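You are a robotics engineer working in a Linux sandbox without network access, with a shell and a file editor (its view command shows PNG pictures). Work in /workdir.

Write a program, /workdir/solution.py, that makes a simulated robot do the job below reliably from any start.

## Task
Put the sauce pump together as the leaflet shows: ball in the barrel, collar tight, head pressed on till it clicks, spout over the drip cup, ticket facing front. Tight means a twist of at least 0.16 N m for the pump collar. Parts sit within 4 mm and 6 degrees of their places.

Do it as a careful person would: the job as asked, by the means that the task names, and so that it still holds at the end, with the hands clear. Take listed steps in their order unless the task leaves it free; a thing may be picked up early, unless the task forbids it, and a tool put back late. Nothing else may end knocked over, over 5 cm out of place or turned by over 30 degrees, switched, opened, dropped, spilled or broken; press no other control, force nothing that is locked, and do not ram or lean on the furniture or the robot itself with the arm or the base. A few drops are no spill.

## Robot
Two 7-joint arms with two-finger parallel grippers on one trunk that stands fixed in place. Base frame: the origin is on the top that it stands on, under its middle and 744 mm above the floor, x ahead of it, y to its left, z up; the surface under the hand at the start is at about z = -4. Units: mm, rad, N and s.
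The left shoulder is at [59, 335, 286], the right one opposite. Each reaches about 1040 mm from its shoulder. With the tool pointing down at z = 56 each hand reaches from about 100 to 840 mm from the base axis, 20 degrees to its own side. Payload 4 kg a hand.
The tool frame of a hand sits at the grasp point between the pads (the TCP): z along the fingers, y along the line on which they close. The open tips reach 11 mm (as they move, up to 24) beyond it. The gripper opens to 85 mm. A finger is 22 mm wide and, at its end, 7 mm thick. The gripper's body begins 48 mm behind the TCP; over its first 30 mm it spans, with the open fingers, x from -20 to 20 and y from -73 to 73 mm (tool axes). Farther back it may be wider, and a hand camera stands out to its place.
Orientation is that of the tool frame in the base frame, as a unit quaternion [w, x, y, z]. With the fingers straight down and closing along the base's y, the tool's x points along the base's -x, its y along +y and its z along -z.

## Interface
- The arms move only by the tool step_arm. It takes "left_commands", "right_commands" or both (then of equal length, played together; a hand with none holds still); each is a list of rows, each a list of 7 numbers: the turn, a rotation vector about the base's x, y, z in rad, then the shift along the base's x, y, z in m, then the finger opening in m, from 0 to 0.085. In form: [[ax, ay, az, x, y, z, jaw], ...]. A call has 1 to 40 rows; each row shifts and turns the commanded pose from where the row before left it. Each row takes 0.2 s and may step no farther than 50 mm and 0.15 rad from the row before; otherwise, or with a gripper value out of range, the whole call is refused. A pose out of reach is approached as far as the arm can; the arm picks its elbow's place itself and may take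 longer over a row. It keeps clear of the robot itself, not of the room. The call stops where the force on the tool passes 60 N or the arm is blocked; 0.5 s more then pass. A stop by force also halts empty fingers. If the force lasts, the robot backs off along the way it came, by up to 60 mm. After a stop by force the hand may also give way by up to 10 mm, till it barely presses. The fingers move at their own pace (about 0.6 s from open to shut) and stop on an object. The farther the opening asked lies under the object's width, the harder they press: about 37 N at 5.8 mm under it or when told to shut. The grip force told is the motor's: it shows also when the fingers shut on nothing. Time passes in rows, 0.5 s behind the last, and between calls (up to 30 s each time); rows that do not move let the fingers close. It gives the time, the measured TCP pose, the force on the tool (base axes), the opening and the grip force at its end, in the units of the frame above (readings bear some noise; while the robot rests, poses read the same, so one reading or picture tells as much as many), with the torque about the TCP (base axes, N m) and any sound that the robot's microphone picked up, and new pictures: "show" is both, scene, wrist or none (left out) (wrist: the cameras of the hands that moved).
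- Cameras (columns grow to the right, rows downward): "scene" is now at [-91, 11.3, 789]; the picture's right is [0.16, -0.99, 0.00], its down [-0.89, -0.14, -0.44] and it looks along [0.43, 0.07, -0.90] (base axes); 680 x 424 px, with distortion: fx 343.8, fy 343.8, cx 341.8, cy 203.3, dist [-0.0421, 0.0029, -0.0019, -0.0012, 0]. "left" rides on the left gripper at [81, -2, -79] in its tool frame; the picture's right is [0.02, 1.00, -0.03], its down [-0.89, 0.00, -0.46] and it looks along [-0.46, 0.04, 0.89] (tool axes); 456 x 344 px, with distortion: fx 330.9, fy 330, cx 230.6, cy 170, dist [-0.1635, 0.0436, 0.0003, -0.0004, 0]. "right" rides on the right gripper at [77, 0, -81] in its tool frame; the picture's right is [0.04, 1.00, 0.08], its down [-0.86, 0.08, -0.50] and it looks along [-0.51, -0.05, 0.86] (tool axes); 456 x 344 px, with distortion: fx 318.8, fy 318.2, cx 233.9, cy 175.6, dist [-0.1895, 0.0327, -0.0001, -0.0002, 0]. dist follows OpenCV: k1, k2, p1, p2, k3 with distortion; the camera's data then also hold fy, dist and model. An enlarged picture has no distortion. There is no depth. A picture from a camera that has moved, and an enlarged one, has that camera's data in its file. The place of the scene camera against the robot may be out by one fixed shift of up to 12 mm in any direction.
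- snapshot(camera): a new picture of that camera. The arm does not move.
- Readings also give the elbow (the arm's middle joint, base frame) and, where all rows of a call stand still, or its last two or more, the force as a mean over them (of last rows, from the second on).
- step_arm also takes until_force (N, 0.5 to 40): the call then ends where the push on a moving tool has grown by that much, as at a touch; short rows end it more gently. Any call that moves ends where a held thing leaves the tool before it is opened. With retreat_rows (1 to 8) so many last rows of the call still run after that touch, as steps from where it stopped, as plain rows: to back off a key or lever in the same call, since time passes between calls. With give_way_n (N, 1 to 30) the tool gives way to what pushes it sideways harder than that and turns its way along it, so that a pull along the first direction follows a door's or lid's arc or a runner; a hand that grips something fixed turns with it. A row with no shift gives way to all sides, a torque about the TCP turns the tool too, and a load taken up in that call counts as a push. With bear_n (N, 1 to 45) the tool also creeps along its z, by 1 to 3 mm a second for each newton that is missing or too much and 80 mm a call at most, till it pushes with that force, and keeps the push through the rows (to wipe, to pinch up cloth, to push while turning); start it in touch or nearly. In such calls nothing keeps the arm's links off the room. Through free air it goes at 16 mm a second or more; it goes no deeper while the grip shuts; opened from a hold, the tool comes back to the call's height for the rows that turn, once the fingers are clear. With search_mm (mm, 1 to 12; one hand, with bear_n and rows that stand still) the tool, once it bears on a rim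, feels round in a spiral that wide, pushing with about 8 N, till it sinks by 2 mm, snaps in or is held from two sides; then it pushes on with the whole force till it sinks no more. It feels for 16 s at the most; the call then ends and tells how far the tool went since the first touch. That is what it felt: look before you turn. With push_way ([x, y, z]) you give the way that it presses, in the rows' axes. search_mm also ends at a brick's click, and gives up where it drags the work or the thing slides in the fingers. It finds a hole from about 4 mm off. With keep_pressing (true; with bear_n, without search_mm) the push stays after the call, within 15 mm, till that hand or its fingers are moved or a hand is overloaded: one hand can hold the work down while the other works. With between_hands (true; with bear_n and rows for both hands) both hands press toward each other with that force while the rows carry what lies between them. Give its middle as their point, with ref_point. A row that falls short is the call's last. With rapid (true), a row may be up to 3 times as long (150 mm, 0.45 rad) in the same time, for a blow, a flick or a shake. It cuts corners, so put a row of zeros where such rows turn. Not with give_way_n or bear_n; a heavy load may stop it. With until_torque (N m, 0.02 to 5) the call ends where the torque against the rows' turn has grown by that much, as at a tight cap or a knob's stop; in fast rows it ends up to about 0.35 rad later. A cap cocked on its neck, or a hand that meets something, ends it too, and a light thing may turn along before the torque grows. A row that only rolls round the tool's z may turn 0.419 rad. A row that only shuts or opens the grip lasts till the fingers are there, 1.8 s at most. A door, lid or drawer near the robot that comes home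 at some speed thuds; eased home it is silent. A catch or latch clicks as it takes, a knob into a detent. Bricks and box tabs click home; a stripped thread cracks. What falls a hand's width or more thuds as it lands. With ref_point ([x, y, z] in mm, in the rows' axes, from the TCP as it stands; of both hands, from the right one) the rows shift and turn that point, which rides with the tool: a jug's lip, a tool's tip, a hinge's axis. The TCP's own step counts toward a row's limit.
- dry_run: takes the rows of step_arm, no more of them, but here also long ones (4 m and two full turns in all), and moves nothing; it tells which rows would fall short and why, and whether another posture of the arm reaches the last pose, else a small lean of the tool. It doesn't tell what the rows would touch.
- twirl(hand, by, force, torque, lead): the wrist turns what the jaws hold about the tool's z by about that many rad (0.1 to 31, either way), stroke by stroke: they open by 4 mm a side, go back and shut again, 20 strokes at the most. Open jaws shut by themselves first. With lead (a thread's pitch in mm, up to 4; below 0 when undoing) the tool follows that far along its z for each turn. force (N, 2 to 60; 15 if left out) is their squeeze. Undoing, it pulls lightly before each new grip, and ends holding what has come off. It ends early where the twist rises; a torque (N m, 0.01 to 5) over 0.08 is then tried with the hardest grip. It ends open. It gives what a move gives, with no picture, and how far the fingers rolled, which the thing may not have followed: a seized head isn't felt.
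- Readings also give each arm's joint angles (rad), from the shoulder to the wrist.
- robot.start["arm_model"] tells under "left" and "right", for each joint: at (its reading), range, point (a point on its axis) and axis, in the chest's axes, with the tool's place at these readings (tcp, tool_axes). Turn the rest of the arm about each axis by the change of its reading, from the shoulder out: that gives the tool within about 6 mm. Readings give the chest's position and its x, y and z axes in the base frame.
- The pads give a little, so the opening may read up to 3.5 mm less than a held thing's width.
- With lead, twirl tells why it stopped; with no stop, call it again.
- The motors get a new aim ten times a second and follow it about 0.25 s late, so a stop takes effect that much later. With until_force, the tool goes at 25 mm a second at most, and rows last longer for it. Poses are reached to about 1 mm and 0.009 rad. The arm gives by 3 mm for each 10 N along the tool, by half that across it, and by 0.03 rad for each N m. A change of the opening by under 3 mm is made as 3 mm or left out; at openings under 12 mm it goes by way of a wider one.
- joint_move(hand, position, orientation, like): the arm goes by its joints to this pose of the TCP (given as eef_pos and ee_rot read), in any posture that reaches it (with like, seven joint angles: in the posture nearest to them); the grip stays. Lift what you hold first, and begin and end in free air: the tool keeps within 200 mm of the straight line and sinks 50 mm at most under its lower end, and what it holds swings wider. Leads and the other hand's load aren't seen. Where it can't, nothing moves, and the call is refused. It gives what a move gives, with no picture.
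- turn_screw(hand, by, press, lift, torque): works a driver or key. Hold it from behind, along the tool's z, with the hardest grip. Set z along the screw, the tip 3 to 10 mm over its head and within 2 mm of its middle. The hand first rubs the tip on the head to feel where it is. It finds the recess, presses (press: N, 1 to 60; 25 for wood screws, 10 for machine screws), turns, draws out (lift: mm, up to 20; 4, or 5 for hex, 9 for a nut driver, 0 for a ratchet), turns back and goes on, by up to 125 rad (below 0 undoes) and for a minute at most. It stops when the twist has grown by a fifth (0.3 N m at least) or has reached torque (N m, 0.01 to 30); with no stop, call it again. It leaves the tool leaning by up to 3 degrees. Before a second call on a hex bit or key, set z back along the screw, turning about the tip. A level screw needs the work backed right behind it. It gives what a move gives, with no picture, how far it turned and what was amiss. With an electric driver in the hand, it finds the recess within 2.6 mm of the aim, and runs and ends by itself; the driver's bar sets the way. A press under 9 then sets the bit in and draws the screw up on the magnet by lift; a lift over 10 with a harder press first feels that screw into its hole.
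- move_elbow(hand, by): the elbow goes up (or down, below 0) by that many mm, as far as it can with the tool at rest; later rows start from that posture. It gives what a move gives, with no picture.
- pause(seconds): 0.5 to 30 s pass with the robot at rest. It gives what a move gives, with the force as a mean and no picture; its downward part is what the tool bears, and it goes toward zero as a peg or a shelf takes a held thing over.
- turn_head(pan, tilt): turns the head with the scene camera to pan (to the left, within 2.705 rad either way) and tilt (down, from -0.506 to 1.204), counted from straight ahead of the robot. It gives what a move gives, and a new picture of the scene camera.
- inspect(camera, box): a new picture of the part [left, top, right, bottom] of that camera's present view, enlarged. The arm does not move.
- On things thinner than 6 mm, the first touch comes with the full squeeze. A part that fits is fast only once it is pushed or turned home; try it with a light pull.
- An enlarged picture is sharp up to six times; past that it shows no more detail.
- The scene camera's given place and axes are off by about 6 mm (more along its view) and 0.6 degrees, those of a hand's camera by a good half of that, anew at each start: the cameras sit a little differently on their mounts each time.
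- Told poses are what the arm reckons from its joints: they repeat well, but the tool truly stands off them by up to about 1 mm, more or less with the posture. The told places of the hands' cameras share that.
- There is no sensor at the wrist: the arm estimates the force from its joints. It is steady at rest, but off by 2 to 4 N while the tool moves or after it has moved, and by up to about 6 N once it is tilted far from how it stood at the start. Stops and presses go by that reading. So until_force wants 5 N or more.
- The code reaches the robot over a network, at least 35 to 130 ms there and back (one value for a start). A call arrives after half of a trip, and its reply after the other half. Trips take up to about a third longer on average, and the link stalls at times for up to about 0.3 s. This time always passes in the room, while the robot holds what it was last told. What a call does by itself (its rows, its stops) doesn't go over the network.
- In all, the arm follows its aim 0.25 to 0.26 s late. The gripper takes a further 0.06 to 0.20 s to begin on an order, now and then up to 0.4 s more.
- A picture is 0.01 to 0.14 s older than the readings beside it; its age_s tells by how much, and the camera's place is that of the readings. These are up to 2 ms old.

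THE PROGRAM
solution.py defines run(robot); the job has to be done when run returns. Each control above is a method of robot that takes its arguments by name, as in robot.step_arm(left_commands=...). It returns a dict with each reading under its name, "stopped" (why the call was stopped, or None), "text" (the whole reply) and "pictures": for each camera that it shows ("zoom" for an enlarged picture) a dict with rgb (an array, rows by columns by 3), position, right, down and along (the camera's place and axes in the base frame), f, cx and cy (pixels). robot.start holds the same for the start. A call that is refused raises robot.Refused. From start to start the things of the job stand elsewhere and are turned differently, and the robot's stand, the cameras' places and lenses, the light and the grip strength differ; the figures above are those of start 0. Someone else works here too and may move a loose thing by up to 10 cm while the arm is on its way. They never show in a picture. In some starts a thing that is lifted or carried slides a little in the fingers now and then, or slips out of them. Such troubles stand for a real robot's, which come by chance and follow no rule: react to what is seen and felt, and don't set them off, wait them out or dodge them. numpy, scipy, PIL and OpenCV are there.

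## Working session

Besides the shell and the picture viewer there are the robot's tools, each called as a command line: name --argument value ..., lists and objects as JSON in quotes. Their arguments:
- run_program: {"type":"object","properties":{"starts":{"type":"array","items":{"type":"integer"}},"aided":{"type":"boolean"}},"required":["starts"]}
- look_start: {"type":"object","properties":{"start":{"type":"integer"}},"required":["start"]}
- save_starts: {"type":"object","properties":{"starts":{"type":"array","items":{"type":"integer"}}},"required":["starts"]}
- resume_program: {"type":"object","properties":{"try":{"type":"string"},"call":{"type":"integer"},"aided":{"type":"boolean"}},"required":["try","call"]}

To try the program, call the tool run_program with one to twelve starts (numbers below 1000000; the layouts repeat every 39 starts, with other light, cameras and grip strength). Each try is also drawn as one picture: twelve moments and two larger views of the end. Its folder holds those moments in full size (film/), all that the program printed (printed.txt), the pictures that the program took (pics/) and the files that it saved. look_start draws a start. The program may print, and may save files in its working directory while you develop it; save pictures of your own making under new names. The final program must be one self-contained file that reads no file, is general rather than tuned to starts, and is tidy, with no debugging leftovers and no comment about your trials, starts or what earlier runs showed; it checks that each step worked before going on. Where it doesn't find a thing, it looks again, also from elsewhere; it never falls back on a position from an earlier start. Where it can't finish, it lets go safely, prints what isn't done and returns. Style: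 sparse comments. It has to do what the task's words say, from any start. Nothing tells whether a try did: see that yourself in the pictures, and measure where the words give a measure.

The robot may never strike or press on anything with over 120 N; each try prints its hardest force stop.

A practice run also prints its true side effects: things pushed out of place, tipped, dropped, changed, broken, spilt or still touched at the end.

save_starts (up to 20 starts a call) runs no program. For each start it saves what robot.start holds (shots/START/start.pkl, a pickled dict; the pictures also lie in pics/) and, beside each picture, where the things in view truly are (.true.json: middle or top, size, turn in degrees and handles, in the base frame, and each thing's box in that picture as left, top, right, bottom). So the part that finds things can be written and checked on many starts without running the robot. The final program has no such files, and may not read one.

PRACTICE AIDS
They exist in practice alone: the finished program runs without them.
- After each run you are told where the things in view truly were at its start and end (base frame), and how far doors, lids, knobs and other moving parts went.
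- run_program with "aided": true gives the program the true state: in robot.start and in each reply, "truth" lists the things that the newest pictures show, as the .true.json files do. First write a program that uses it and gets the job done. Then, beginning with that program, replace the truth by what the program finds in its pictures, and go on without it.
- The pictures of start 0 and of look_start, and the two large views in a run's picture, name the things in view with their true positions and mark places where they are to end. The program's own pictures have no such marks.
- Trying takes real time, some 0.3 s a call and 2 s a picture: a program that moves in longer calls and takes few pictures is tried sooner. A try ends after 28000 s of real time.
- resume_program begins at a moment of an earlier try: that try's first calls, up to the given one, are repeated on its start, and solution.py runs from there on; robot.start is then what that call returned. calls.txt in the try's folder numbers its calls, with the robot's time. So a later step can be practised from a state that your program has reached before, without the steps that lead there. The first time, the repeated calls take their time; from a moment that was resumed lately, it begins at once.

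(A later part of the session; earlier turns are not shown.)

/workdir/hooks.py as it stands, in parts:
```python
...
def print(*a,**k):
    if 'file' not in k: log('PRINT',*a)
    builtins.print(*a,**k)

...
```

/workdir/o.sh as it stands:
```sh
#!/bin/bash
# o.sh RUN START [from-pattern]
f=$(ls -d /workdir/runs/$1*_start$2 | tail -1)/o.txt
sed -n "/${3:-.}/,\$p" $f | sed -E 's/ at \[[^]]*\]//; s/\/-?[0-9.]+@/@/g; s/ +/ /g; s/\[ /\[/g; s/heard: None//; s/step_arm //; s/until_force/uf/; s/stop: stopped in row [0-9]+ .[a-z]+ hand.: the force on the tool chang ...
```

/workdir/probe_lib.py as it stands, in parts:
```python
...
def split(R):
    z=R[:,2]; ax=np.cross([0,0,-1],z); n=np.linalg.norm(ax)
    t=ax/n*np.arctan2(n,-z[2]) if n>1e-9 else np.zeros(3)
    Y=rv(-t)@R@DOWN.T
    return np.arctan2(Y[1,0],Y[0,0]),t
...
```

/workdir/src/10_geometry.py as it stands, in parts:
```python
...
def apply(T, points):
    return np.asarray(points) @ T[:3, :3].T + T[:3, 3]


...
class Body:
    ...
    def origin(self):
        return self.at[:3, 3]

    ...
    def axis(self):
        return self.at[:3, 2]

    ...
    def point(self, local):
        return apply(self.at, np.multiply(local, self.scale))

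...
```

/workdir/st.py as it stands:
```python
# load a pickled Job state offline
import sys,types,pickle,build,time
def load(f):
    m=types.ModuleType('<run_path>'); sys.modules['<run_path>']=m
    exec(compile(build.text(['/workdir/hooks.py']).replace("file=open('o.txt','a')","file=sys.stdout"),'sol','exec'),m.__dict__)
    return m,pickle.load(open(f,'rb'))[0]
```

View /workdir/v/a.png

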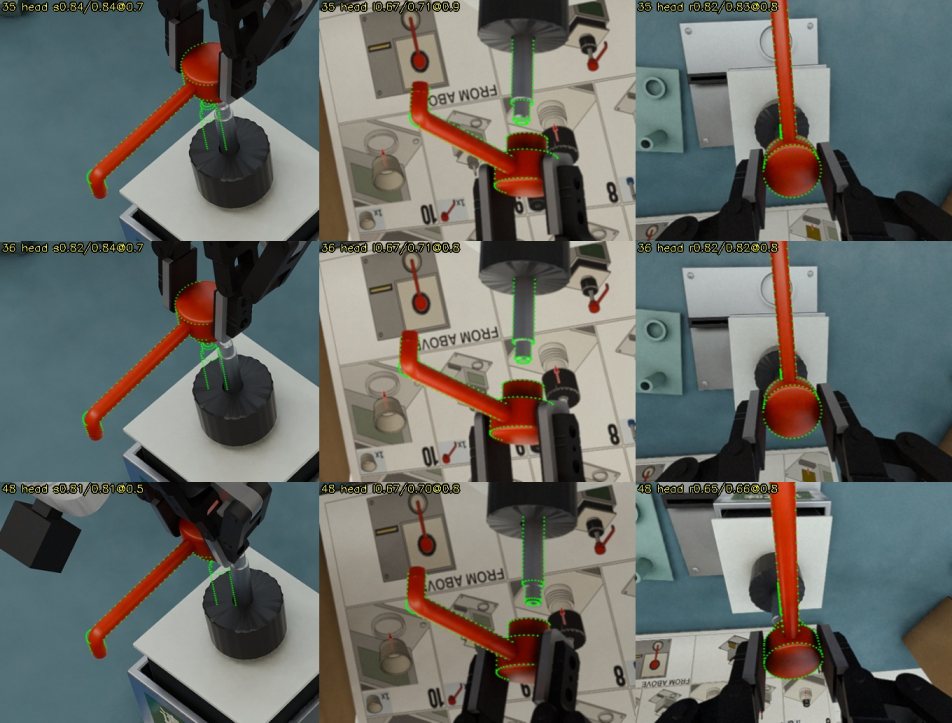

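```bash
cd /workdir && cat src/30_vision.py
```

```text
# ---------------------------------------------------------------- pictures and model fitting

class Lens:
    """One of the robot's cameras, with the correction found for its told pose and its colour casts so far."""

    def __init__(self, name, data):
        self.name, self.data, self.fix, self.casts = name, data, HERE, []
        self.size = np.array(data["rgb"].shape[1::-1])

    def pixels(self, at, points):
        """Pixels of points in the plain, distorted picture taken from the pose at."""
        local = apply(inverse(at), points)
        flat = local[:, :2] / np.maximum(local[:, 2:], 1.0)
        flat *= np.minimum(1, 1.4 / np.maximum(norm(flat), 1e-6))[:, None]
        data, square = self.data, np.sum(flat ** 2, 1, keepdims=True)
        k1, k2 = data.get("dist", (0, 0))[:2]
        bent = flat * (1 + k1 * square + k2 * square ** 2)
        return bent * (data["f"], data.get("fy", data["f"])) + (data["cx"], data["cy"])

    def covers(self, at, points, border=4):
        pixels = self.pixels(at, points)
        return np.all((pixels > border) & (pixels < self.size - border), 1)


def told_pose(data):
    axes = np.column_stack([data["right"], data["down"], data["along"]])
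    return pose(data["position"], Rotation.from_matrix(axes).as_matrix())


def stitched(overview, tiles):
    """Lays sharp tiles over an overview from the same viewpoint, in the overview's colours."""
    gain = np.median([tile["f"] for tile in tiles]) / overview["f"]
    image = cv2.resize(overview["rgb"], None, fx=gain, fy=gain, interpolation=cv2.INTER_CUBIC)
    whole = dict(overview, rgb=image, **{key: overview[key] * gain for key in ("f", "cx", "cy")})
    for tile in tiles:
        scale = whole["f"] / tile["f"]
        corner = np.array([whole[key] - scale * tile[key] for key in ("cx", "cy")])
        low = np.maximum(corner + 2, 0).astype(int)
        high = np.minimum(corner + scale * np.array(tile["rgb"].shape[1::-1]) - 1, image.shape[1::-1]).astype(int)
        warp = np.c_[scale * np.eye(2), corner - low + (scale - 1) / 2]
        sharp = cv2.warpAffine(tile["rgb"], warp, (high - low).tolist(), flags=cv2.INTER_CUBIC)
        patch = image[low[1]:high[1], low[0]:high[0]]
        wanted, present = (cv2.blur(part.astype(np.float32), (121, 121)) + 1 for part in (patch, sharp))
        patch[:] = np.clip(sharp * wanted / present + 0.5, 0, 255)
    return whole


def sample(image, pixels):
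    flat = pixels.reshape(len(pixels), -1, 2).astype(np.float32)
    values = cv2.remap(image, flat, None, cv2.INTER_LINEAR, borderMode=cv2.BORDER_REPLICATE)
    return values.reshape(pixels.shape[:-1] + image.shape[2:]).astype(np.float32)


def slopes(planes, smoothing, blur):
    """The local means of the products xx, xy and yy of the slopes in some image planes."""
    sums = np.zeros((3, *planes[0].shape), np.float32)
    for plane in planes:
        plane = cv2.GaussianBlur(plane.astype(np.float32), (0, 0), smoothing)
        gx, gy = (cv2.Sobel(plane, cv2.CV_32F, dx, 1 - dx, scale=1 / 8) for dx in (1, 0))
        for total, a, b in zip(sums, (gx, gx, gy), (gx, gy, gy)):
            cv2.accumulateProduct(a, b, total)
    for total in sums:
        cv2.GaussianBlur(total / len(planes), (0, 0), blur, total)
    return sums


def edge_field(image, blur, floor=2.0):
    """Edge direction as a doubled-angle vector whose length tends to 1 on clear edges, packed in bytes."""
    xx, xy, yy = slopes(cv2.split(image), 0.8, blur)
    total = (xx + yy + floor ** 2 / max(blur, 1)) / 127
    return cv2.merge([(part / total + 128.5).astype(np.uint8) for part in (xx - yy, 2 * xy)])


def doubled(normals):
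    return np.c_[normals[:, 0] ** 2 - normals[:, 1] ** 2, 2 * normals[:, 0] * normals[:, 1]]


def ramp(values, zero, one):
    return np.clip((values - zero) / (one - zero), 0, 1)


def speckle(light, density):
    """How much the brightness changes each mm, in the direction where it changes least."""
    xx, xy, yy = slopes([light], max(0.7 * density - 0.6, 0.1), 1.5 * density)
    return np.sqrt(np.abs((xx + yy) / 2 - np.hypot((xx - yy) / 2, xy))) * float(density)


def paint_rules(image, density, casts):
    """For each paint, a function that maps how well each pixel matches it.

    Colours are taken relative to the blue table and to the grey things in the same picture.
    """
    red, green, blue = (np.log(cv2.GaussianBlur(plane + np.float32(8), (0, 0), 0.8)) for plane in cv2.split(image))
    warm, tint, light = red - blue, green - (red + blue) / 2, (red + green + blue) / 3

    def typical(values, where, otherwise):
        values = values[::4, ::4][where[::4, ::4]]
        return float(np.median(values)) if len(values) > 50 else otherwise

    table = warm < -0.2
    light -= typical(light, table, light.mean())
    grey = (np.abs(warm - 0.07) < 0.15) & (np.abs(tint) < 0.09) & (light > 0)
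    casts.append((typical(warm, grey, 0.05), typical(tint, grey, 0.0)))
    usual, leeway = np.median(casts, 0), np.array([0.04, 0.01])
    cast = np.clip(casts[-1], usual - leeway, usual + leeway)
    warm -= cast[0]
    tint -= cast[1]
    blueness = typical(warm, table, -0.45)
    cool = warm / blueness

    def slope():
        return tint / np.maximum(warm, 0.1)

    return {
        "table": lambda: ramp(cool, 0.5, 0.7) * ramp(cool, 2.0, 1.6) * ramp(light, -1.1, -0.7),
        "white": lambda: ramp(np.abs(cool + 0.15), 0.65, 0.4) * ramp(tint + 0.1 * cool, 0.08, 0.04) * ramp(light, -0.7, -0.25),
        "paper": lambda: ramp(np.abs(cool), 0.4, 0.2),
        "steel": lambda: ramp(np.abs(cool - 0.1), 0.55, 0.3) * ramp(tint, 0.08, 0.04) * ramp(light, -1.2, -0.7),
        "black": lambda: ramp(light, -0.15, -0.6) * ramp(warm, 0.4, 0.2),
        "blue": lambda: ramp(warm - max(blueness, -0.7), -0.1, -0.3),
        "green": lambda: ramp(np.abs(cool - 0.45), 0.42, 0.25) * ramp(tint, 0.03, 0.07),
        "brown": lambda: ramp(warm, 0.2, 0.4) * ramp(np.abs(slope() - 0.12), 0.22, 0.15),
        "yellow": lambda: ramp(warm, 0.15, 0.35) * ramp(slope(), 0.22, 0.3),
        "red": lambda: ramp(warm, 0.25, 0.5) * ramp(slope() - 0.08 * warm, -0.05, -0.12),
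        "mirror": lambda: np.full_like(light, 0.7),
        "chrome": lambda: ramp(cool, 1.1, 0.7) * ramp(speckle(light, density), 0.02, 0.07),
        "wire": lambda: ramp(np.abs(cool), 1.0, 0.6) * ramp(speckle(light, density), 0.015, 0.045) * ramp(light, -1, -0.6),
    }


class Picture:
    """An enlarged, distortion-free picture and the bodies known to be in the way."""

    def __init__(self, data, lens, robot=(), subjects=None, focus=None):
        self.image = data["rgb"]
        self.size = np.array(self.image.shape[1::-1])
        self.f, self.centre = data["f"], np.array([data["cx"], data["cy"]]) - 0.5
        self.told, self.lens = told_pose(data), lens
        self.offset, self.slack = np.zeros(3), 1.0
        self.robot, self.screens = list(robot), list(robot)
        self.subjects, self._fields, self._paints = subjects, {}, {}
        self.focus = self.on_level(self.size / 2, 0) if focus is None else focus

    @property
    def at(self):
        return shifted(self.told @ self.lens.fix, self.offset)

    @property
    def eye(self):
        return self.at[:3, 3]

    def project(self, points):
        local = apply(inverse(self.at), points)
        return local[..., :2] / np.maximum(local[..., 2:], 1.0) * self.f + self.centre

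    def rays(self, pixels):
        flat = (np.asarray(pixels) - self.centre) / self.f
        return unit(np.concatenate([flat, np.ones_like(flat[..., :1])], -1)) @ self.at[:3, :3].T

    def on_level(self, pixels, z):
        ways = self.rays(pixels)
        return self.eye + ways * (z - self.eye[2]) / np.minimum(ways[..., 2:], -0.05)

    def inside(self, pixels, border=3):
        return np.all((pixels > border) & (pixels < self.size - 1 - border), -1)

    def density(self, point):
        """Pixels per mm at a point."""
        return self.f / max(apply(inverse(self.at), point)[2], 1.0)

    def alignment(self, pixels, normals, blur):
        """How well the picture's edges follow an outline. Each column of pixels is one place for it."""
        blur = 2 ** (round(2 * np.log2(max(blur, 0.7))) / 2)
        if blur not in self._fields:
            self._fields[blur] = edge_field(self.image, blur)
        return np.einsum("psk,pk->s", sample(self._fields[blur], pixels) - 128, doubled(normals)) / (127 * len(pixels))

    @cached_property
    def rules(self):
        return paint_rules(self.image, self.density(self.focus), self.lens.casts)

    def paint(self, name):
        if name not in self._paints:
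            self._paints = dict(list(self._paints.items())[-2:])
            self._paints[name] = self.rules[name]()
        return self._paints[name]

    def shows(self, body):
        return self.subjects is None or body.name in self.subjects

    def others(self, body):
        return [b for b in self.screens if b.name != body.name]

    def outline(self, body, berth=0.0):
        """Visible edge points of a body, berth mm clear of what stands before it, with pixels and normals."""
        points, ways = body.edges(self.eye)
        pixels = self.project(points)
        along = self.project(points + 0.1 * ways) - pixels
        keep = self.inside(pixels) & (norm(along) > 0.02 * self.density(points.mean(0)))
        keep[keep] = in_sight(points[keep], self.eye, [body] + self.others(body))
        aside = berth * unit(np.cross(ways, points - self.eye))
        for beside in (points + aside, points - aside) if berth else ():
            keep[keep] = in_sight(beside[keep], self.eye, self.others(body), 8)
        return points[keep], pixels[keep], unit(along[keep])[:, ::-1] * (1, -1)

    def patches(self, body):
        """Pixels at which a body should show, and its paints there."""
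        corners = self.project(body.corners)
        low, high = np.maximum(corners.min(0), 0), np.minimum(corners.max(0), self.size - 1)
        pixels = low + np.stack(np.meshgrid(*[np.linspace(0.02, 0.98, 22)] * 2), -1).reshape(-1, 2) * (high - low)
        ways = self.rays(pixels)
        hits = body.hits(self.eye, ways)
        keep = self.inside(pixels, 0) & (hits.min(0) < ray_lengths(self.others(body), self.eye, ways))
        return pixels[keep], np.array([s.paint for s in body.solids])[hits.argmin(0)[keep]]

    def best_shift(self, body, span, blur, coloured=0.0):
        """The picture shift within span mm that matches the body best, and its score with colours given a weight."""
        points, pixels, normals = self.outline(body)
        if len(points) < 12:
            return np.zeros(2), 0.0
        density, skip = self.density(points.mean(0)), len(points) // 150 + 1
        step = max(blur * density, 1.0)
        run = steps(span * density, step)
        shifts = np.stack(np.meshgrid(run, run), -1).reshape(-1, 2)
        scores = self.alignment(pixels[::skip, None] + shifts, normals[::skip], 0.7 * step)
        if coloured:
            pixels, paints = self.patches(body)
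            matches = [sample(self.paint(paint), pixels[paints == paint][::2, None] + shifts)
                       for paint in self.rules if paint in paints]
            scores *= 1 + coloured * (np.vstack(matches).mean(0) - 1) if matches else 0
        return shifts[scores.argmax()], scores.max()

    def blank(self, image, body, grow=0):
        """Zeroes the pixels of an image that a body covers."""
        for solid in body.solids:
            points = body.point(apply(solid.at, solid.skin(40)))
            points = points[apply(inverse(self.at), points)[:, 2] > 40]
            if len(points):
                hull = cv2.convexHull(self.project(points).astype(np.int32))
                cv2.fillConvexPoly(image, hull, 0)
                cv2.polylines(image, [hull], True, 0, 1 + 2 * grow)

    def share_seen(self, body):
        points = body.edges(self.eye)[0]
        return len(self.outline(body)[0]) / max(in_sight(points, self.eye, [body]).sum(), 1)

    def score(self, body, blur=0.6, coloured=0.0):
        return self.best_shift(body, 0, blur, coloured)[1]

    def edge_offsets(self, pixels, normals, width):
        """Distance along each normal to the likeliest edge within about width pixels."""
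        half = int(np.ceil(2 * width)) + 4
        run = np.arange(-half, half + 1)
        along = normals[:, ::-1] * (1, -1)
        spots = (pixels[:, None, None] + run[:, None, None] * normals[:, None, None]
                 + np.array([-2.0, -1, 0, 1, 2])[:, None] * along[:, None, None])
        profile = sample(self.image, spots).mean(2)
        slope = 2 * (profile[:, 3:-1] - profile[:, 1:-3]) + profile[:, 4:] - profile[:, :-4]
        slope = norm(slope) / (8 * np.sqrt(3))
        before, peak, after, run = slope[:, :-2], slope[:, 1:-1], slope[:, 2:], run[3:-3]
        strength = peak ** 2 / (peak ** 2 + 2.5 ** 2)
        merit = strength * peak ** 0.3 * np.exp(-0.5 * (run / width) ** 2)
        merit *= (peak >= before) & (peak > after)
        best = np.arange(len(pixels)), merit.argmax(1)
        curve = np.maximum(2 * peak[best] - before[best] - after[best], 1e-6)
        offsets = run[best[1]] + np.clip(0.5 * (after[best] - before[best]) / curve, -0.5, 0.5)
        return offsets, strength[best] * (merit[best] > 0)

    def leverage(self, points, pixels, normals):
        """Pixels moved along the normals for each mm that the points move."""
        depth = apply(inverse(self.at), points)[:, 2:]
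        sideways = np.sum((pixels - self.centre) * normals, 1, keepdims=True)
        return np.c_[self.f * normals, -sideways] / depth @ self.at[:3, :3].T


def steps(half, step):
    return np.arange(-int(half / step), int(half / step) + 1) * step


def weights_of(pictures, body):
    weights = np.array([picture.share_seen(body) ** 2 * min(picture.density(body.middle), 4) for picture in pictures])
    return weights / max(weights.sum(), 1e-6)


def best_place(pictures, body, frame, spans, twist, step=1.25):
    """Tries shifts along a frame's axes and turns about one of them, for the best outline in all pictures."""
    lever = norm(np.cross(apply(inverse(frame), body.corners), unit(twist))).max()
    turns = steps(norm(twist), 1.5 * step / max(lever, 1))
    shifts = np.array(list(itertools.product(*(steps(span, step) for span in spans)))) @ frame[:3, :3].T
    bodies = [body.moved(frame @ pose(R=turn(unit(twist) * angle)) @ inverse(frame) @ body.at) for angle in turns]
    scores = -0.2 * np.abs(turns)[:, None] - 0.005 * norm(shifts)
    for picture, weight in zip(pictures, weights_of(pictures, body)):
        blur = 0.6 * step * picture.density(body.middle)
        for row, turned in zip(scores, bodies) if weight > 0.02 else ():
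            points, _, normals = (values[::len(values) // 90 + 1] for values in picture.outline(turned))
            if len(points) >= 12:
                row += weight * picture.alignment(picture.project(points[:, None] + shifts), normals, blur)
    row, column = np.unravel_index(scores.argmax(), scores.shape)
    return body.moved(shifted(bodies[row].at, shifts[column]))


class Estimate:
    """A body being fitted. Shift and twist tell how far it may be off along and about the frame's axes."""

    def __init__(self, body, shift, twist, size=0.004, frame=None):
        self.prior = self.body = body
        self.frame = pose(body.origin) if frame is None else frame
        self.spread = np.r_[np.ones(3) * shift, np.ones(3) * twist, size] + 1e-5

    def set(self, values):
        change = self.frame @ pose(values[:3], turn(values[3:6])) @ inverse(self.frame)
        grown = self.prior.resized(self.prior.scale * (1 + values[6]), self.frame[:3, 3])
        self.body = grown.moved(change @ grown.at)

    def columns(self, points, leverage):
        axes, pivot = self.frame[:3, :3], apply(self.body.at @ inverse(self.prior.at), self.frame[:3, 3])
        growth = np.sum(leverage * (points - pivot), 1)
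        return np.c_[leverage @ axes, np.cross(points - pivot, leverage) @ axes, growth]


def fit(pictures, estimates, span=4.0, width=1.5, finest=0.3, lenses=()):
    """Moves the estimates, and corrects the given lenses, till outlines lie on the pictures' edges.

    Outlines are first shifted as a whole by up to span mm; single edges are sought within width mm.
    """
    spreads = ([e.spread for e in estimates] + [np.repeat([6, 0.01], 3)] * len(lenses)
               + [np.full(3, p.slack) for p in pictures])
    ends = np.cumsum([len(spread) for spread in spreads])
    slots = {id(thing): slice(end - len(spread), end)
             for thing, spread, end in zip([*estimates, *lenses, *pictures], spreads, ends)}
    stiffness, values = np.concatenate(spreads) ** -2.0, np.zeros(ends[-1])
    for lens in lenses:
        values[slots[id(lens)]] = np.r_[lens.fix[:3, 3], rotvec_of(lens.fix[:3, :3])]
    for picture in pictures:
        values[slots[id(picture)]] = picture.offset
    for span, width in zip((span, span / 3, 0, 0, 0, 0), np.geomspace(width, finest, 6)):
        rows, offsets, weights = [np.zeros((0, len(values)))], [[]], [[]]
        fitted = [e.body for e in estimates]
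        for picture in pictures:
            picture.screens = [b for b in picture.screens if b.name not in [f.name for f in fitted]] + fitted
        for picture, estimate in itertools.product(pictures, estimates):
            points, pixels, normals = picture.outline(estimate.body, 1.5 * width) if picture.shows(estimate.body) else [()] * 3
            if len(points) < 12:
                continue
            density = picture.density(points.mean(0))
            loose = span and estimate.spread[:3].max() > 1 or span and lenses
            shift, score = picture.best_shift(estimate.body, span, width / 2) if loose else (np.zeros(2), 1)
            offset, strength = picture.edge_offsets(pixels + shift, normals, max(width * density, 1.0))
            leverage, row = picture.leverage(points, pixels, normals), np.zeros((len(points), len(values)))
            row[:, slots[id(estimate)]] = estimate.columns(points, leverage)
            row[:, slots[id(picture)]] = -leverage
            if picture.lens in lenses:
                moment, axes = np.cross(points - picture.eye, leverage), picture.at[:3, :3]
                row[:, slots[id(picture.lens)]] = -np.c_[leverage @ axes, moment @ axes]
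            noise = np.hypot(0.4, 0.15 * density)
            rows.append(row / noise)
            offsets.append((offset + normals @ shift) / noise)
            weights.append(strength * min(1, 60 / len(points)) * np.clip(3 * score - 0.5, 0, 1))
        rows, offsets, weights = np.vstack(rows), np.concatenate(offsets), np.concatenate(weights)
        step = np.zeros(len(values))
        for softness in np.array((20, 8, 3, 1.5, 1) if span else (1.5, 1, 1)) * 3.5 * width:
            trust = weights / (1 + ((offsets - rows @ step) / softness) ** 2)
            step = np.linalg.solve(rows.T @ (rows * trust[:, None]) + np.diag(stiffness),
                                   rows.T @ (trust * offsets) - stiffness * values)
        values += step
        for estimate in estimates:
            estimate.set(values[slots[id(estimate)]])
        for lens in lenses:
            lens.fix = pose(values[slots[id(lens)]][:3], turn(values[slots[id(lens)]][3:]))
        for picture in pictures:
            picture.offset = values[slots[id(picture)]].copy()
    return [e.body for e in estimates]
```

```bash
cd /workdir && cat > t27.py <<'EOF'
import st,glob,numpy as np,sys
for f in sorted(glob.glob('runs/0[23]*/state_head.pkl'))[-22:]:
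  out=f.split('/')[1]
  for g in ('collar','head'):
    try: m,j=st.load(f.replace('head',g))
    except Exception as e: continue
    w=j.world; lid=w['lid']; c=lid.point((0,0,27))
    out+=f' | {g}:'
    for n in ('barrel','plunger')+(('collar',) if g=='head' else ()):
        b=w[n]; t=m.apply(b.at,m.EZ*b.height); out+=f" {n[0]} {t[0]-c[0]:.1f},{t[1]-c[1]:.1f},{(b.origin[2]-lid.origin[2])/w.scale:.1f} t{np.degrees(np.arccos(min(1,b.axis[2]))):.1f}"
  print(out)
EOF
python3 t27.py; W=150 ./o.sh 034 6 "STEP plunger" | grep -v "NONE" | head -40
```

```text
024_start0 | collar: b -0.1,-0.2,-84.9 t0.5 p 0.6,0.4,26.1 t0.1 | head: b -0.2,-0.1,-85.4 t0.5 p 0.5,0.4,25.7 t0.1 c -1.8,-2.9,16.8 t0.3
025_start0 | collar: b 0.4,-0.0,-85.1 t0.3 p 0.8,0.3,25.6 t0.1 | head: b 0.3,0.1,-85.5 t0.3 p 0.6,0.4,25.2 t0.1 c -0.2,0.1,16.7 t0.3
026_start1 | collar: b 0.6,1.1,-84.9 t0.5 p 1.0,1.7,25.7 t0.2 | head: b 0.1,0.3,-85.0 t0.4 p 0.5,0.8,25.6 t0.3 c -0.3,-0.3,17.6 t0.4
026_start3 | collar: b -0.3,-0.7,-85.4 t0.9 p -0.8,-1.4,26.1 t0.2 | head: b -0.5,0.1,-85.5 t0.8 p -1.2,-0.5,26.0 t0.3 c -0.5,0.7,18.1 t0.7
028_start2 | collar: b -0.4,0.9,-84.8 t0.8 p -0.4,1.6,26.1 t0.5 | head: b -0.3,0.8,-84.9 t0.7 p -0.2,1.4,26.0 t0.4 c -0.1,0.0,16.8 t0.2
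028_start5 | collar: b -0.2,0.2,-84.6 t0.7 p -0.5,-0.1,25.9 t0.0 | head: b -0.1,0.4,-84.4 t0.6 p -0.6,-0.0,26.1 t0.2 c 0.1,-0.1,17.3 t0.2
028_start7 | collar: b -1.1,0.3,-86.2 t0.2 p -0.5,0.3,24.5 t0.1 | head: b 0.2,2.2,-85.7 t0.1 p 0.8,2.2,25.0 t0.1 c 0.5,0.3,15.0 t0.1
029_start2 | collar: b 0.7,-0.4,-85.2 t0.9 p 0.8,0.2,25.7 t0.5 | head: b 0.5,0.1,-85.3 t0.9 p -0.1,-0.5,25.2 t0.4 c -0.1,-0.3,17.2 t0.4
029_start3 | collar: b -0.3,1.0,-85.2 t1.0 p 0.2,2.5,25.8 t0.7 | head: b -1.2,0.5,-85.3 t1.0 p 0.4,1.1,24.7 t0.5 c -0.0,0.1,17.2 t0.3
029_start4 | collar: b 0.4,-0.5,-85.4 t0.6 p 1.2,-0.1,25.6 t0.0 | head: b 0.5,-0.6,-85.5 t0.6 p -0.3,-0.4,25.1 t0.1 c -0.3,-0.2,17.2 t0.2
029_start5 | collar: b 0.6,-0.1,-85.0 t0.7 p 1.0,0.4,26.0 t0.3 | head: b 0.5,0.1,-85.2 t0.7 p 0.4,0.6,25.8 t0.3 c -0.3,0.1,17.2 t0.2
029_start7 | collar: b 0.5,-0.3,-85.7 t0.3 p 1.5,-0.3,25.3 t0.2 | head: b 0.2,0.1,-86.0 t0.3 p -0.1,-0.3,24.6 t0.2 c 0.0,0.1,17.2 t0.3
029_start8 | collar: b 1.4,0.2,-85.0 t0.7 p 1.0,1.3,26.0 t0.3 | head: b 1.2,-0.3,-85.0 t0.7 p 0.8,0.8,26.0 t0.3 c -0.0,0.1,17.2 t0.2
029_start9 | collar: b 0.4,-0.3,-85.3 t0.7 p 0.4,0.3,25.7 t0.4 | head: b 0.2,0.1,-85.5 t0.7 p -0.5,-0.4,25.2 t0.3 c -0.0,0.0,17.2 t0.5
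030_start11 | collar: b 0.1,0.4,-84.8 t0.6 p 0.3,1.1,26.2 t0.2 | head: b 0.6,1.0,-85.1 t0.6 p -0.1,0.9,25.5 t0.2 c -0.1,0.2,17.2 t0.2
030_start13 | collar: b 2.1,-1.2,-85.1 t0.9 p 2.6,1.6,25.9 t2.2 | head: b 1.2,-1.7,-85.5 t0.9 p 0.2,1.4,25.3 t1.9 c -0.2,-0.1,17.2 t0.6
030_start14 | collar: b -0.6,-0.5,-85.1 t0.2 p 0.1,0.1,25.9 t0.3 | head: b -0.8,-0.7,-85.7 t0.2 p -0.2,-0.3,25.2 t0.3 c 0.1,0.1,17.2 t0.1
030_start8 | collar: b 1.7,-0.1,-84.8 t0.7 p 1.5,0.7,26.2 t0.2 | head: b 1.0,-0.2,-85.2 t0.7 p 0.8,0.7,25.8 t0.2 c 0.0,-0.3,17.2 t0.5
031_start8 | head: b 1.0,-0.2,-85.2 t0.7 p -0.5,0.0,25.5 t0.3 c 0.0,-0.3,17.2 t0.5
033_start6 | collar: b -0.3,-0.6,-84.7 t1.0 p 0.7,0.4,26.3 t0.3 | head: b 0.1,-0.3,-85.7 t1.0 p 1.1,0.7,25.3 t0.3 c -0.2,-0.2,17.2 t0.1
034_start6 | collar: b -0.1,-0.7,-84.8 t1.0 p 0.9,1.1,26.2 t0.3 | head: b -0.1,-0.4,-85.0 t1.0 p 0.9,1.4,26.0 t0.3 c -1.0,-1.2,17.2 t0.3
035_start6 | head: b -0.1,-0.4,-85.0 t1.0 p 0.9,1.4,26.0 t0.3 c -1.0,-1.2,17.2 t0.3
[401 0s 270r] STEP plunger
[401 0s 270r] miss plunger 231.5 -128.6 0.1
[405 0s 272r] plan plunger 0.0r right cost 1.0 grip 0.3 tilt 0 roll 0.4
[411 408s 278r] m1 plunger 0.61 s0.72@0.5 l0.58@1.0 r0.61@1.0 tilt 0.1 err [-0.2 -0. 0.1]
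[413 413s 281r] right {'uf': 8.0} pos [339.6, -111.6, 49.3] F [-0.7, 0.3, 0.2] open 25.6 stop: 
[420 420s 295r] m2 plunger 0.57 s0.65@0.5 l0.72@0.5 r0.54@0.8 tilt 0.4 err [-0.9 -0.3 0.5]
[420 420s 295r] slide [0.1 0. -1.7] [-0.2 -0.3 -0. ]
[422 423s 301r] right {'uf': 6.0} pos [400.0, 112.0, 192.4] F [1.4, 1.0, -0.2] open 11.6 TOUCH 
[422 423s 301r] GAP 15.551182133346884
[423 424s 304r] right {'uf': 6.0} pos [400.2, 112.2, 190.4] F [0.2, -0.3, 1.6] open 11.6 TOUCH 
[423 424s 304r] GAP 13.551182133346884
[424 425s 307r] right {'uf': 6.0} pos [399.9, 111.9, 190.0] F [0.0, -0.3, 1.0] open 11.6 TOUCH 
[424 425s 307r] GAP 13.151182133346879
[425 427s 312r] right {'uf': 20} pos [400.5, 113.1, 177.1] F [-2.0, -1.7, 17.4] open 11.6 stop: 
[425 427s 312r] GAP 0.2511821333468731
[429 428s 318r] m3 plunger 0.53 s0.48@0.2 l0.31@0.1 r0.53@0.6 tilt 0.4 err [-0.3 -0.2 1. ]
[435 433s 326r] m4 plunger 0.53 s0.52@0.7 l0.42@0.6 r0.61@0.8 tilt 0.3 err [-0.2 0.1 1.4]
[435 433s 326r] miss plunger 2.1 0.7 0.3
[435 433s 326r] STEP collar
[435 433s 326r] miss collar 267.6 -119.9 0.3
[438 433s 329r] plan collar 0.6r right cost 3.8 grip 1.4 tilt 12 roll 1.2
[444 440s 336r] m5 collar 0.73 s0.68@0.3 l0.69@1.0 r0.74@1.0 tilt 0.5 err [-0.2 -0.6 0.4]
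[446 444s 339r] right {'uf': 8.0} pos [145.4, 37.4, 33.2] F [-0.4, -0.1, -0.1] open 65.2 stop: 
[453 451s 351r] m6 collar 0.66 s0.86@0.3 l0.62@0.8 r0.67@1.0 tilt 0.4 err [-0.7 -0.2 -0.7]
[453 451s 351r] slide [-0.7 0. 0.8] [-0.2 -0.3 -0.2]
[455 457s 362r] right {'uf': 6} pos [399.3, 109.5, 162.2] F [0.3, -1.4, 1.4] open 50.4 TOUCH 
[455 457s 362r] GAP 8.857159843752243
[460 460s 367r] m7 collar 0.62 s0.84@0.4 l0.55@0.8 r0.68@0.8 tilt 0.3 err [-0.3 -0.7 -1.2]
[460 460s 367r] miss collar 0.5 8.5 0.3
[465 466s 372r] right {'uf': 8.0} pos [400.4, 111.9, 158.7] F [0.2, -0.2, 0.3] open 68.0 stop: 
[466 539s 555r] twirl right {'hand': 'right', 'by': 24, 'force': 25, 'torque': 0.4, 'lead': 4} pos [400.5, 113.5, 149.9] F [0.6, 0.0, 0.2] open 74.0 s
[470 540s 560r] m8 lid 0.78 s0.89@0.5 l0.73@0.5 r0.80@0.4 tilt 0.1 err [0.8 1. -0. ]
[473 540s 562r] m9 collar 0.61 s0.69@0.9 l0.58@0.8 r0.58@0.8 tilt 0.3 err [-0.1 -0.2 0. ]
[473 540s 562r] miss collar 1.6 0.7 0.3
[473 540s 562r] STEP head
[473 540s 562r] miss head 419.3 -187.0 38.5
[475 540s 564r] plan head 0.1r left cost 6.5 grip 3.2 tilt 24 roll -0.1
[485 563s 585r] m10 head 0.87 s0.85@0.5 l0.89@0.7 tilt 0.6 err [5.8 -1.2 0.8]
[487 567s 588r] left {'uf': 8.0} pos [227.3, -260.2, 27.0] F [-0.4, 0.5, 4.6] open 47.2 stop: 
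[489 570s 592r] left {} pos [227.3, -260.0, 64.7] F [0.8, 0.4, 2.9] open 26.8 stop: stopped in row 5 (left hand): the held thing left the tool; the co
```

```bash
cd /workdir && ls runs/030_start13 | head -30; cat src/10_geometry.py | sed -n '1,400p' | grep -v '^$' | sed -n '1,330p'
```

```text
cal.pkl
calls.txt
film
film.png
m
o.txt
pics
printed.txt
solution.py
state_ball.pkl
state_barrel.pkl
state_collar.pkl
state_cup.pkl
state_head.pkl
state_lid.pkl
state_plunger.pkl
state_pot.pkl
state_spring.pkl
state_ticket.pkl
texts.txt
"""Assembles the sauce pump with two arms.
Parts are found by fitting solid models to enlarged camera pictures, moved along
collision-checked paths, and measured again in the hand and in their seats.
Lengths are in mm, angles in rad, poses are 4 x 4 matrices in the base frame.
"""
import itertools
from collections import namedtuple
from contextlib import suppress
from functools import cached_property, lru_cache
from operator import itemgetter
import cv2
import numpy as np
from scipy.optimize import minimize
from scipy.spatial.transform import Rotation
PI = np.pi
EX, EY, EZ = np.eye(3)
HERE = np.eye(4)
DOWN = np.diag([1.0, -1.0, -1.0])
first = itemgetter(0)
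# ---------------------------------------------------------------- geometry
def norm(v):
    return np.sqrt(np.sum(np.square(v), axis=-1))
def unit(v):
    return v / np.maximum(norm(v), 1e-12)[..., None]
def wrap(angle, period=2 * PI):
    return (angle + period / 2) % period - period / 2
def heading(v):
    return np.arctan2(v[1], v[0])
def level(angle):
    return np.array([np.cos(angle), np.sin(angle), 0.0])
def turn(rotvec):
    return cv2.Rodrigues(np.asarray(rotvec, float))[0]
def rotvec_of(R):
    return Rotation.from_matrix(R).as_rotvec()
def swing(a, b):
    """The shortest rotation vector that takes direction a to direction b."""
    axis = np.cross(a, b)
    return unit(axis) * np.arctan2(norm(axis), np.dot(a, b))
def pose(p=(0, 0, 0), R=None):
    T = np.eye(4)
    T[:3, 3] = p
    if R is not None:
        T[:3, :3] = R
    return T
def upright(p, yaw=0.0):
    return pose(p, turn(EZ * yaw))
def shifted(T, by):
    return pose(T[:3, 3] + by, T[:3, :3])
def inverse(T):
    return pose(-T[:3, :3].T @ T[:3, 3], T[:3, :3].T)
def is_near(a, b, distance, angle):
    return norm(a[:3, 3] - b[:3, 3]) < distance and norm(rotvec_of(a[:3, :3].T @ b[:3, :3])) < angle
def apply(T, points):
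    return np.asarray(points) @ T[:3, :3].T + T[:3, 3]
def thinned(points, count):
    return points[np.random.default_rng(0).permutation(len(points))[:count]]
def circle(count):
    a = np.arange(count) * 2 * PI / count
    return np.c_[np.cos(a), np.sin(a), np.zeros(count)]
def slab(origin, ways, low, high):
    """Where rays enter and leave the range from low to high."""
    ways = np.where(np.abs(ways) < 1e-9, 1e-9, ways)
    a, b = (low - origin) / ways, (high - origin) / ways
    return np.minimum(a, b), np.maximum(a, b)
def first_hit(outer, inner=None):
    enter, leave = outer
    if inner is not None:
        in_hollow = (inner[0] <= enter + 1e-6) & (inner[1] > enter)
        enter = np.where(in_hollow, inner[1], enter)
    return np.where((enter < leave - 1e-6) & (enter > 0), enter, np.inf)
class Round:
    """A cylinder or cone about z, with an optional bore. Radii may be (foot, top) pairs."""
    def __init__(self, paint, z, radius, bore=0.0, at=HERE, rims=(0, 1), sides=True, mouth=True):
        self.paint, self.z, self.rims, self.sides, self.mouth = paint, np.array(z, float), rims, sides, mouth
        self.radius, self.bore, self.at = np.ones(2) * radius, np.ones(2) * bore, at
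    def edges(self, eye):
        ring = circle(int(np.clip(self.radius.max() // 4 * 8 + 12, 20, 56)))
        points, ways = [], []
        for end in self.rims:
            for radius in (self.radius[end], self.bore[end] * self.mouth):
                if radius > 0:
                    points.append(ring * radius + EZ * self.z[end])
                    ways.append(np.cross(EZ, ring))
        if self.sides:
            slope = np.diff(self.radius)[0] / np.ptp(self.z)
            reach = (self.radius[0] + slope * (eye[2] - self.z[0])) / max(norm(eye[:2]), 1e-6)
            count = int(np.clip(np.ptp(self.z) // 2, 3, 20))
            share = (np.arange(count)[:, None] + 0.5) / count
            for side in (-1, 1) if abs(reach) < 1 else ():
                out = level(heading(eye) + side * np.arccos(reach))
                foot, top = (out * r + EZ * z for r, z in zip(self.radius, self.z))
                points.append(foot + share * (top - foot))
                ways.append(np.tile(unit(top - foot), (count, 1)))
        return points, ways
    def span(self, origin, ways, radius):
        enter, leave = slab(origin[2], ways[:, 2], *self.z)
        slope = (radius[1] - radius[0]) / np.ptp(self.z)
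        here, growth = radius[0] + slope * (origin[2] - self.z[0]), slope * ways[:, 2]
        a = ways[:, 0] ** 2 + ways[:, 1] ** 2 - growth ** 2
        a = np.where(np.abs(a) < 1e-12, 1e-12, a)
        b = ways[:, :2] @ origin[:2] - here * growth
        square = b * b - a * (origin[:2] @ origin[:2] - here * here)
        root = np.sqrt(np.maximum(square, 0))
        near = np.where((a < 0) & (growth < 0), -np.inf, (-b - root) / a)
        far = np.where((a < 0) & (growth > 0), np.inf, (-b + root) / a)
        return np.maximum(enter, near), np.minimum(leave, far)
    def hit(self, origin, ways):
        inner = self.span(origin, ways, self.bore) if self.bore.any() else None
        return first_hit(self.span(origin, ways, self.radius), inner)
    def distance(self, points):
        r, z = norm(points[:, :2]), points[:, 2]
        across = r - np.interp(z, self.z, self.radius)
        if self.bore.any():
            across = np.maximum(across, np.interp(z, self.z, self.bore) - r)
        along = np.maximum(self.z[0] - z, z - self.z[1])
        outside = np.hypot(np.maximum(across, 0), np.maximum(along, 0))
        return outside + np.minimum(np.maximum(across, along), 0)
    def skin(self, gap):
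        ring = circle(max(8, int(2 * PI * self.radius.max() / gap)))
        heights = np.linspace(*self.z, int(np.ptp(self.z) / gap) + 2)
        top = [ring * radius + EZ * self.z[1] for radius in np.arange(self.radius[1] - gap, self.bore[1], -gap)]
        return np.vstack([ring * np.interp(z, self.z, self.radius) + EZ * z for z in heights] + top)
class Coil(Round):
    """A helix of wire. Its core passes the given heights after the given numbers of turns."""
    def __init__(self, paint, radius, wire, turns, heights):
        super().__init__(paint, (0, heights[-1] + wire), radius, radius - 2 * wire)
        run = np.linspace(0, turns[-1], 17 * turns[-1])
        core = np.c_[np.cos(2 * PI * run), np.sin(2 * PI * run)] * (radius - wire)
        self.core, self.wire = np.c_[core, np.interp(run, turns, heights)], wire
        self.veil = Round(paint, self.z + (3 * wire, -3 * wire), self.bore, self.bore - 0.1)
    def edges(self, eye):
        ways = unit(np.gradient(self.core, axis=0))
        aside = unit(np.cross(ways, self.core - eye)) * self.wire
        return [self.core + aside, self.core - aside], [ways, ways]
    def hit(self, origin, ways):
        return self.veil.hit(origin, ways)
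class Block:
    """A box, optionally hollow or bored along z. If centred on z, it may have rounded corners."""
    def __init__(self, paint, x, y, z, wall=None, bore=0.0, corner=0.0, at=HERE, rims=(0, 1)):
        self.bore = Round(paint, z, bore) if bore else None
        self.paint, self.corner, self.at, self.rims = paint, corner, at, rims
        self.low, self.high = np.sort(np.array([x, y, z], float)).T
        self.wall = None if wall is None else np.append(np.ones(2) * wall, 0)
    def edges(self, eye):
        points, ways = [], []
        boxes = [(self.low, self.high)]
        if self.wall is not None:
            boxes.append((self.low + self.wall, self.high - self.wall))
        for index, box in enumerate(boxes if self.rims else ()):
            for axis in range(2 if self.corner or index else 3):
                start, stop = box[0][axis] + self.corner, box[1][axis] - self.corner
                count = int(np.clip((stop - start) // 2, 2, 20))
                run = start + (np.arange(count) + 0.5) / count * (stop - start)
                choices = [(0, 1), (0, 1), self.rims]
                choices[axis] = (0,)
                for ends in itertools.product(*choices):
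                    line = np.tile([box[e][k] for k, e in enumerate(ends)], (count, 1))
                    line[:, axis] = run
                    points.append(line)
                    ways.append(np.tile(np.eye(3)[axis], (count, 1)))
        for signs in itertools.product((-1, 1), repeat=2) if self.corner else ():
            centre = np.r_[signs * (self.high[:2] - self.corner), 0]
            post = Round(self.paint, (self.low[2], self.high[2]), self.corner, rims=())
            for line, way in zip(*post.edges(eye - centre)):
                if np.all(line[0, :2] * signs > 0):
                    points.append(line + centre)
                    ways.append(way)
        return points, ways
    def hit(self, origin, ways):
        def span(inset):
            enter, leave = slab(origin, ways, self.low + inset, self.high - inset)
            if self.corner:
                diagonals, half = np.array([[1, 1], [1, -1], [0, 0]]), self.high[:2].sum() - self.corner - np.max(inset)
                enter, leave = np.dstack([(enter, leave), slab(origin @ diagonals, ways @ diagonals, -half, half)])
            return enter.max(1), leave.min(1)
        if self.bore:
            return first_hit(span(0), self.bore.span(origin, ways, self.bore.radius))
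        return first_hit(span(0), None if self.wall is None else span(self.wall))
    def distance(self, points):
        gaps = np.maximum(self.low - points, points - self.high)
        result = norm(np.maximum(gaps, 0)) + np.minimum(gaps.max(1), 0)
        if self.wall is not None:
            result = np.maximum(result, -(gaps + self.wall)[:, :2].max(1))
        return result
    def skin(self, gap):
        runs = [np.linspace(a, b, int((b - a) / gap) + 2) for a, b in zip(self.low, self.high)]
        grid = np.stack(np.meshgrid(*runs), -1).reshape(-1, 3)
        on_face = (grid == self.low) | (grid == self.high)
        if self.wall is None:
            return grid[on_face.any(1)]
        outer = grid[on_face[:, :2].any(1)]
        return np.vstack([outer, np.clip(outer, self.low + self.wall, self.high - self.wall)])
class Sphere:
    def __init__(self, paint, radius, at=HERE):
        self.paint, self.radius, self.at = paint, radius, at
    def edges(self, eye):
        way, share = unit(eye), self.radius / norm(eye)
        ring = circle(36) @ turn(swing(EZ, way)).T
        return [self.radius * (way * share + ring * np.sqrt(1 - share ** 2))], [np.cross(way, ring)]
    def hit(self, origin, ways):
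        b = ways @ origin
        root = np.sqrt(np.maximum(b * b - origin @ origin + self.radius ** 2, 0))
        return first_hit((-b - root, -b + root))
    def distance(self, points):
        return norm(points) - self.radius
    def skin(self, gap):
        ring = circle(max(8, int(2 * PI * self.radius / gap) // 4 * 4)) * self.radius
        return np.vstack([np.roll(ring, k, axis=1) for k in range(3)])
class Body:
    """A named set of solids with a pose and a size factor."""
    def __init__(self, name, solids, at=HERE, scale=1.0, hull=None):
        self.name, self.solids, self.at, self.scale = name, solids, at, scale
        self.hull = np.vstack([apply(s.at, s.skin(1e3)) for s in solids]) if hull is None else hull
    def moved(self, at, scale=None):
        return Body(self.name, self.solids, at, scale or self.scale, self.hull)
    def resized(self, scale, about):
        return self.moved(shifted(self.at, (self.origin - about) * (scale / self.scale - 1)), scale)
    @property
    def origin(self):
        return self.at[:3, 3]
    @property
    def axis(self):
        return self.at[:3, 2]
    @property
    def yaw(self):
        return heading(self.at[:3, 0])
    @cached_property
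    def corners(self):
        return self.point(self.hull)
    @cached_property
    def middle(self):
        return self.point((self.hull.min(0) + self.hull.max(0)) / 2)
    @cached_property
    def reach(self):
        return norm(self.corners - self.middle).max()
    @property
    def height(self):
        return self.hull[:, 2].max() * self.scale
    @property
    def foot(self):
        return self.corners[:, 2].min()
    @property
    def top(self):
        return self.corners[:, 2].max()
    @cached_property
    def cloud(self):
        return self.skin(16 if self.solids[0].paint in ("robot", "brown", "paper") else 5)
    def point(self, local):
        return apply(self.at, np.multiply(local, self.scale))
    def local(self, points):
        return apply(inverse(self.at), points) / self.scale
    def _by_solid(self, points):
        local = self.local(points)
        return [(s, local if s.at is HERE else apply(inverse(s.at), local)) for s in self.solids]
    def edges(self, eye):
        points, ways = [], []
        for solid, local in self._by_solid(eye):
            p, w = solid.edges(local)
            if p:
                points.append(self.point(apply(solid.at, np.vstack(p))))
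                ways.append(np.vstack(w) @ (self.at @ solid.at)[:3, :3].T)
        return np.vstack(points), np.vstack(ways)
    def hits(self, eye, ways):
        """Ray lengths to each solid, one row a solid."""
        return self.scale * np.array([s.hit(local, ways @ (self.at @ s.at)[:3, :3]) for s, local in self._by_solid(eye)])
    def distance(self, points):
        return self.scale * np.min([s.distance(local) for s, local in self._by_solid(points)], 0)
    def clearance(self, points, far=30.0):
        local = self.local(points)
        near = np.all((local > self.hull.min(0) - far) & (local < self.hull.max(0) + far), 1)
        return min(self.distance(points[near]).min(), far) if near.any() else far
    def skin(self, gap):
        return self.point(np.vstack([apply(s.at, s.skin(gap)) for s in self.solids]))
def ray_lengths(bodies, eye, ways):
    lengths = np.full(len(ways), np.inf)
    for body in bodies:
        toward = body.middle - eye
        near = toward @ toward - (ways @ toward) ** 2 < 1.2 * body.reach ** 2
        if near.any():
            lengths[near] = np.minimum(lengths[near], body.hits(eye, ways[near]).min(0))
    return lengths
def in_sight(points, eye, bodies, slack=1.0):
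    return ray_lengths(bodies, eye, unit(points - eye)) > norm(points - eye) - slack
```

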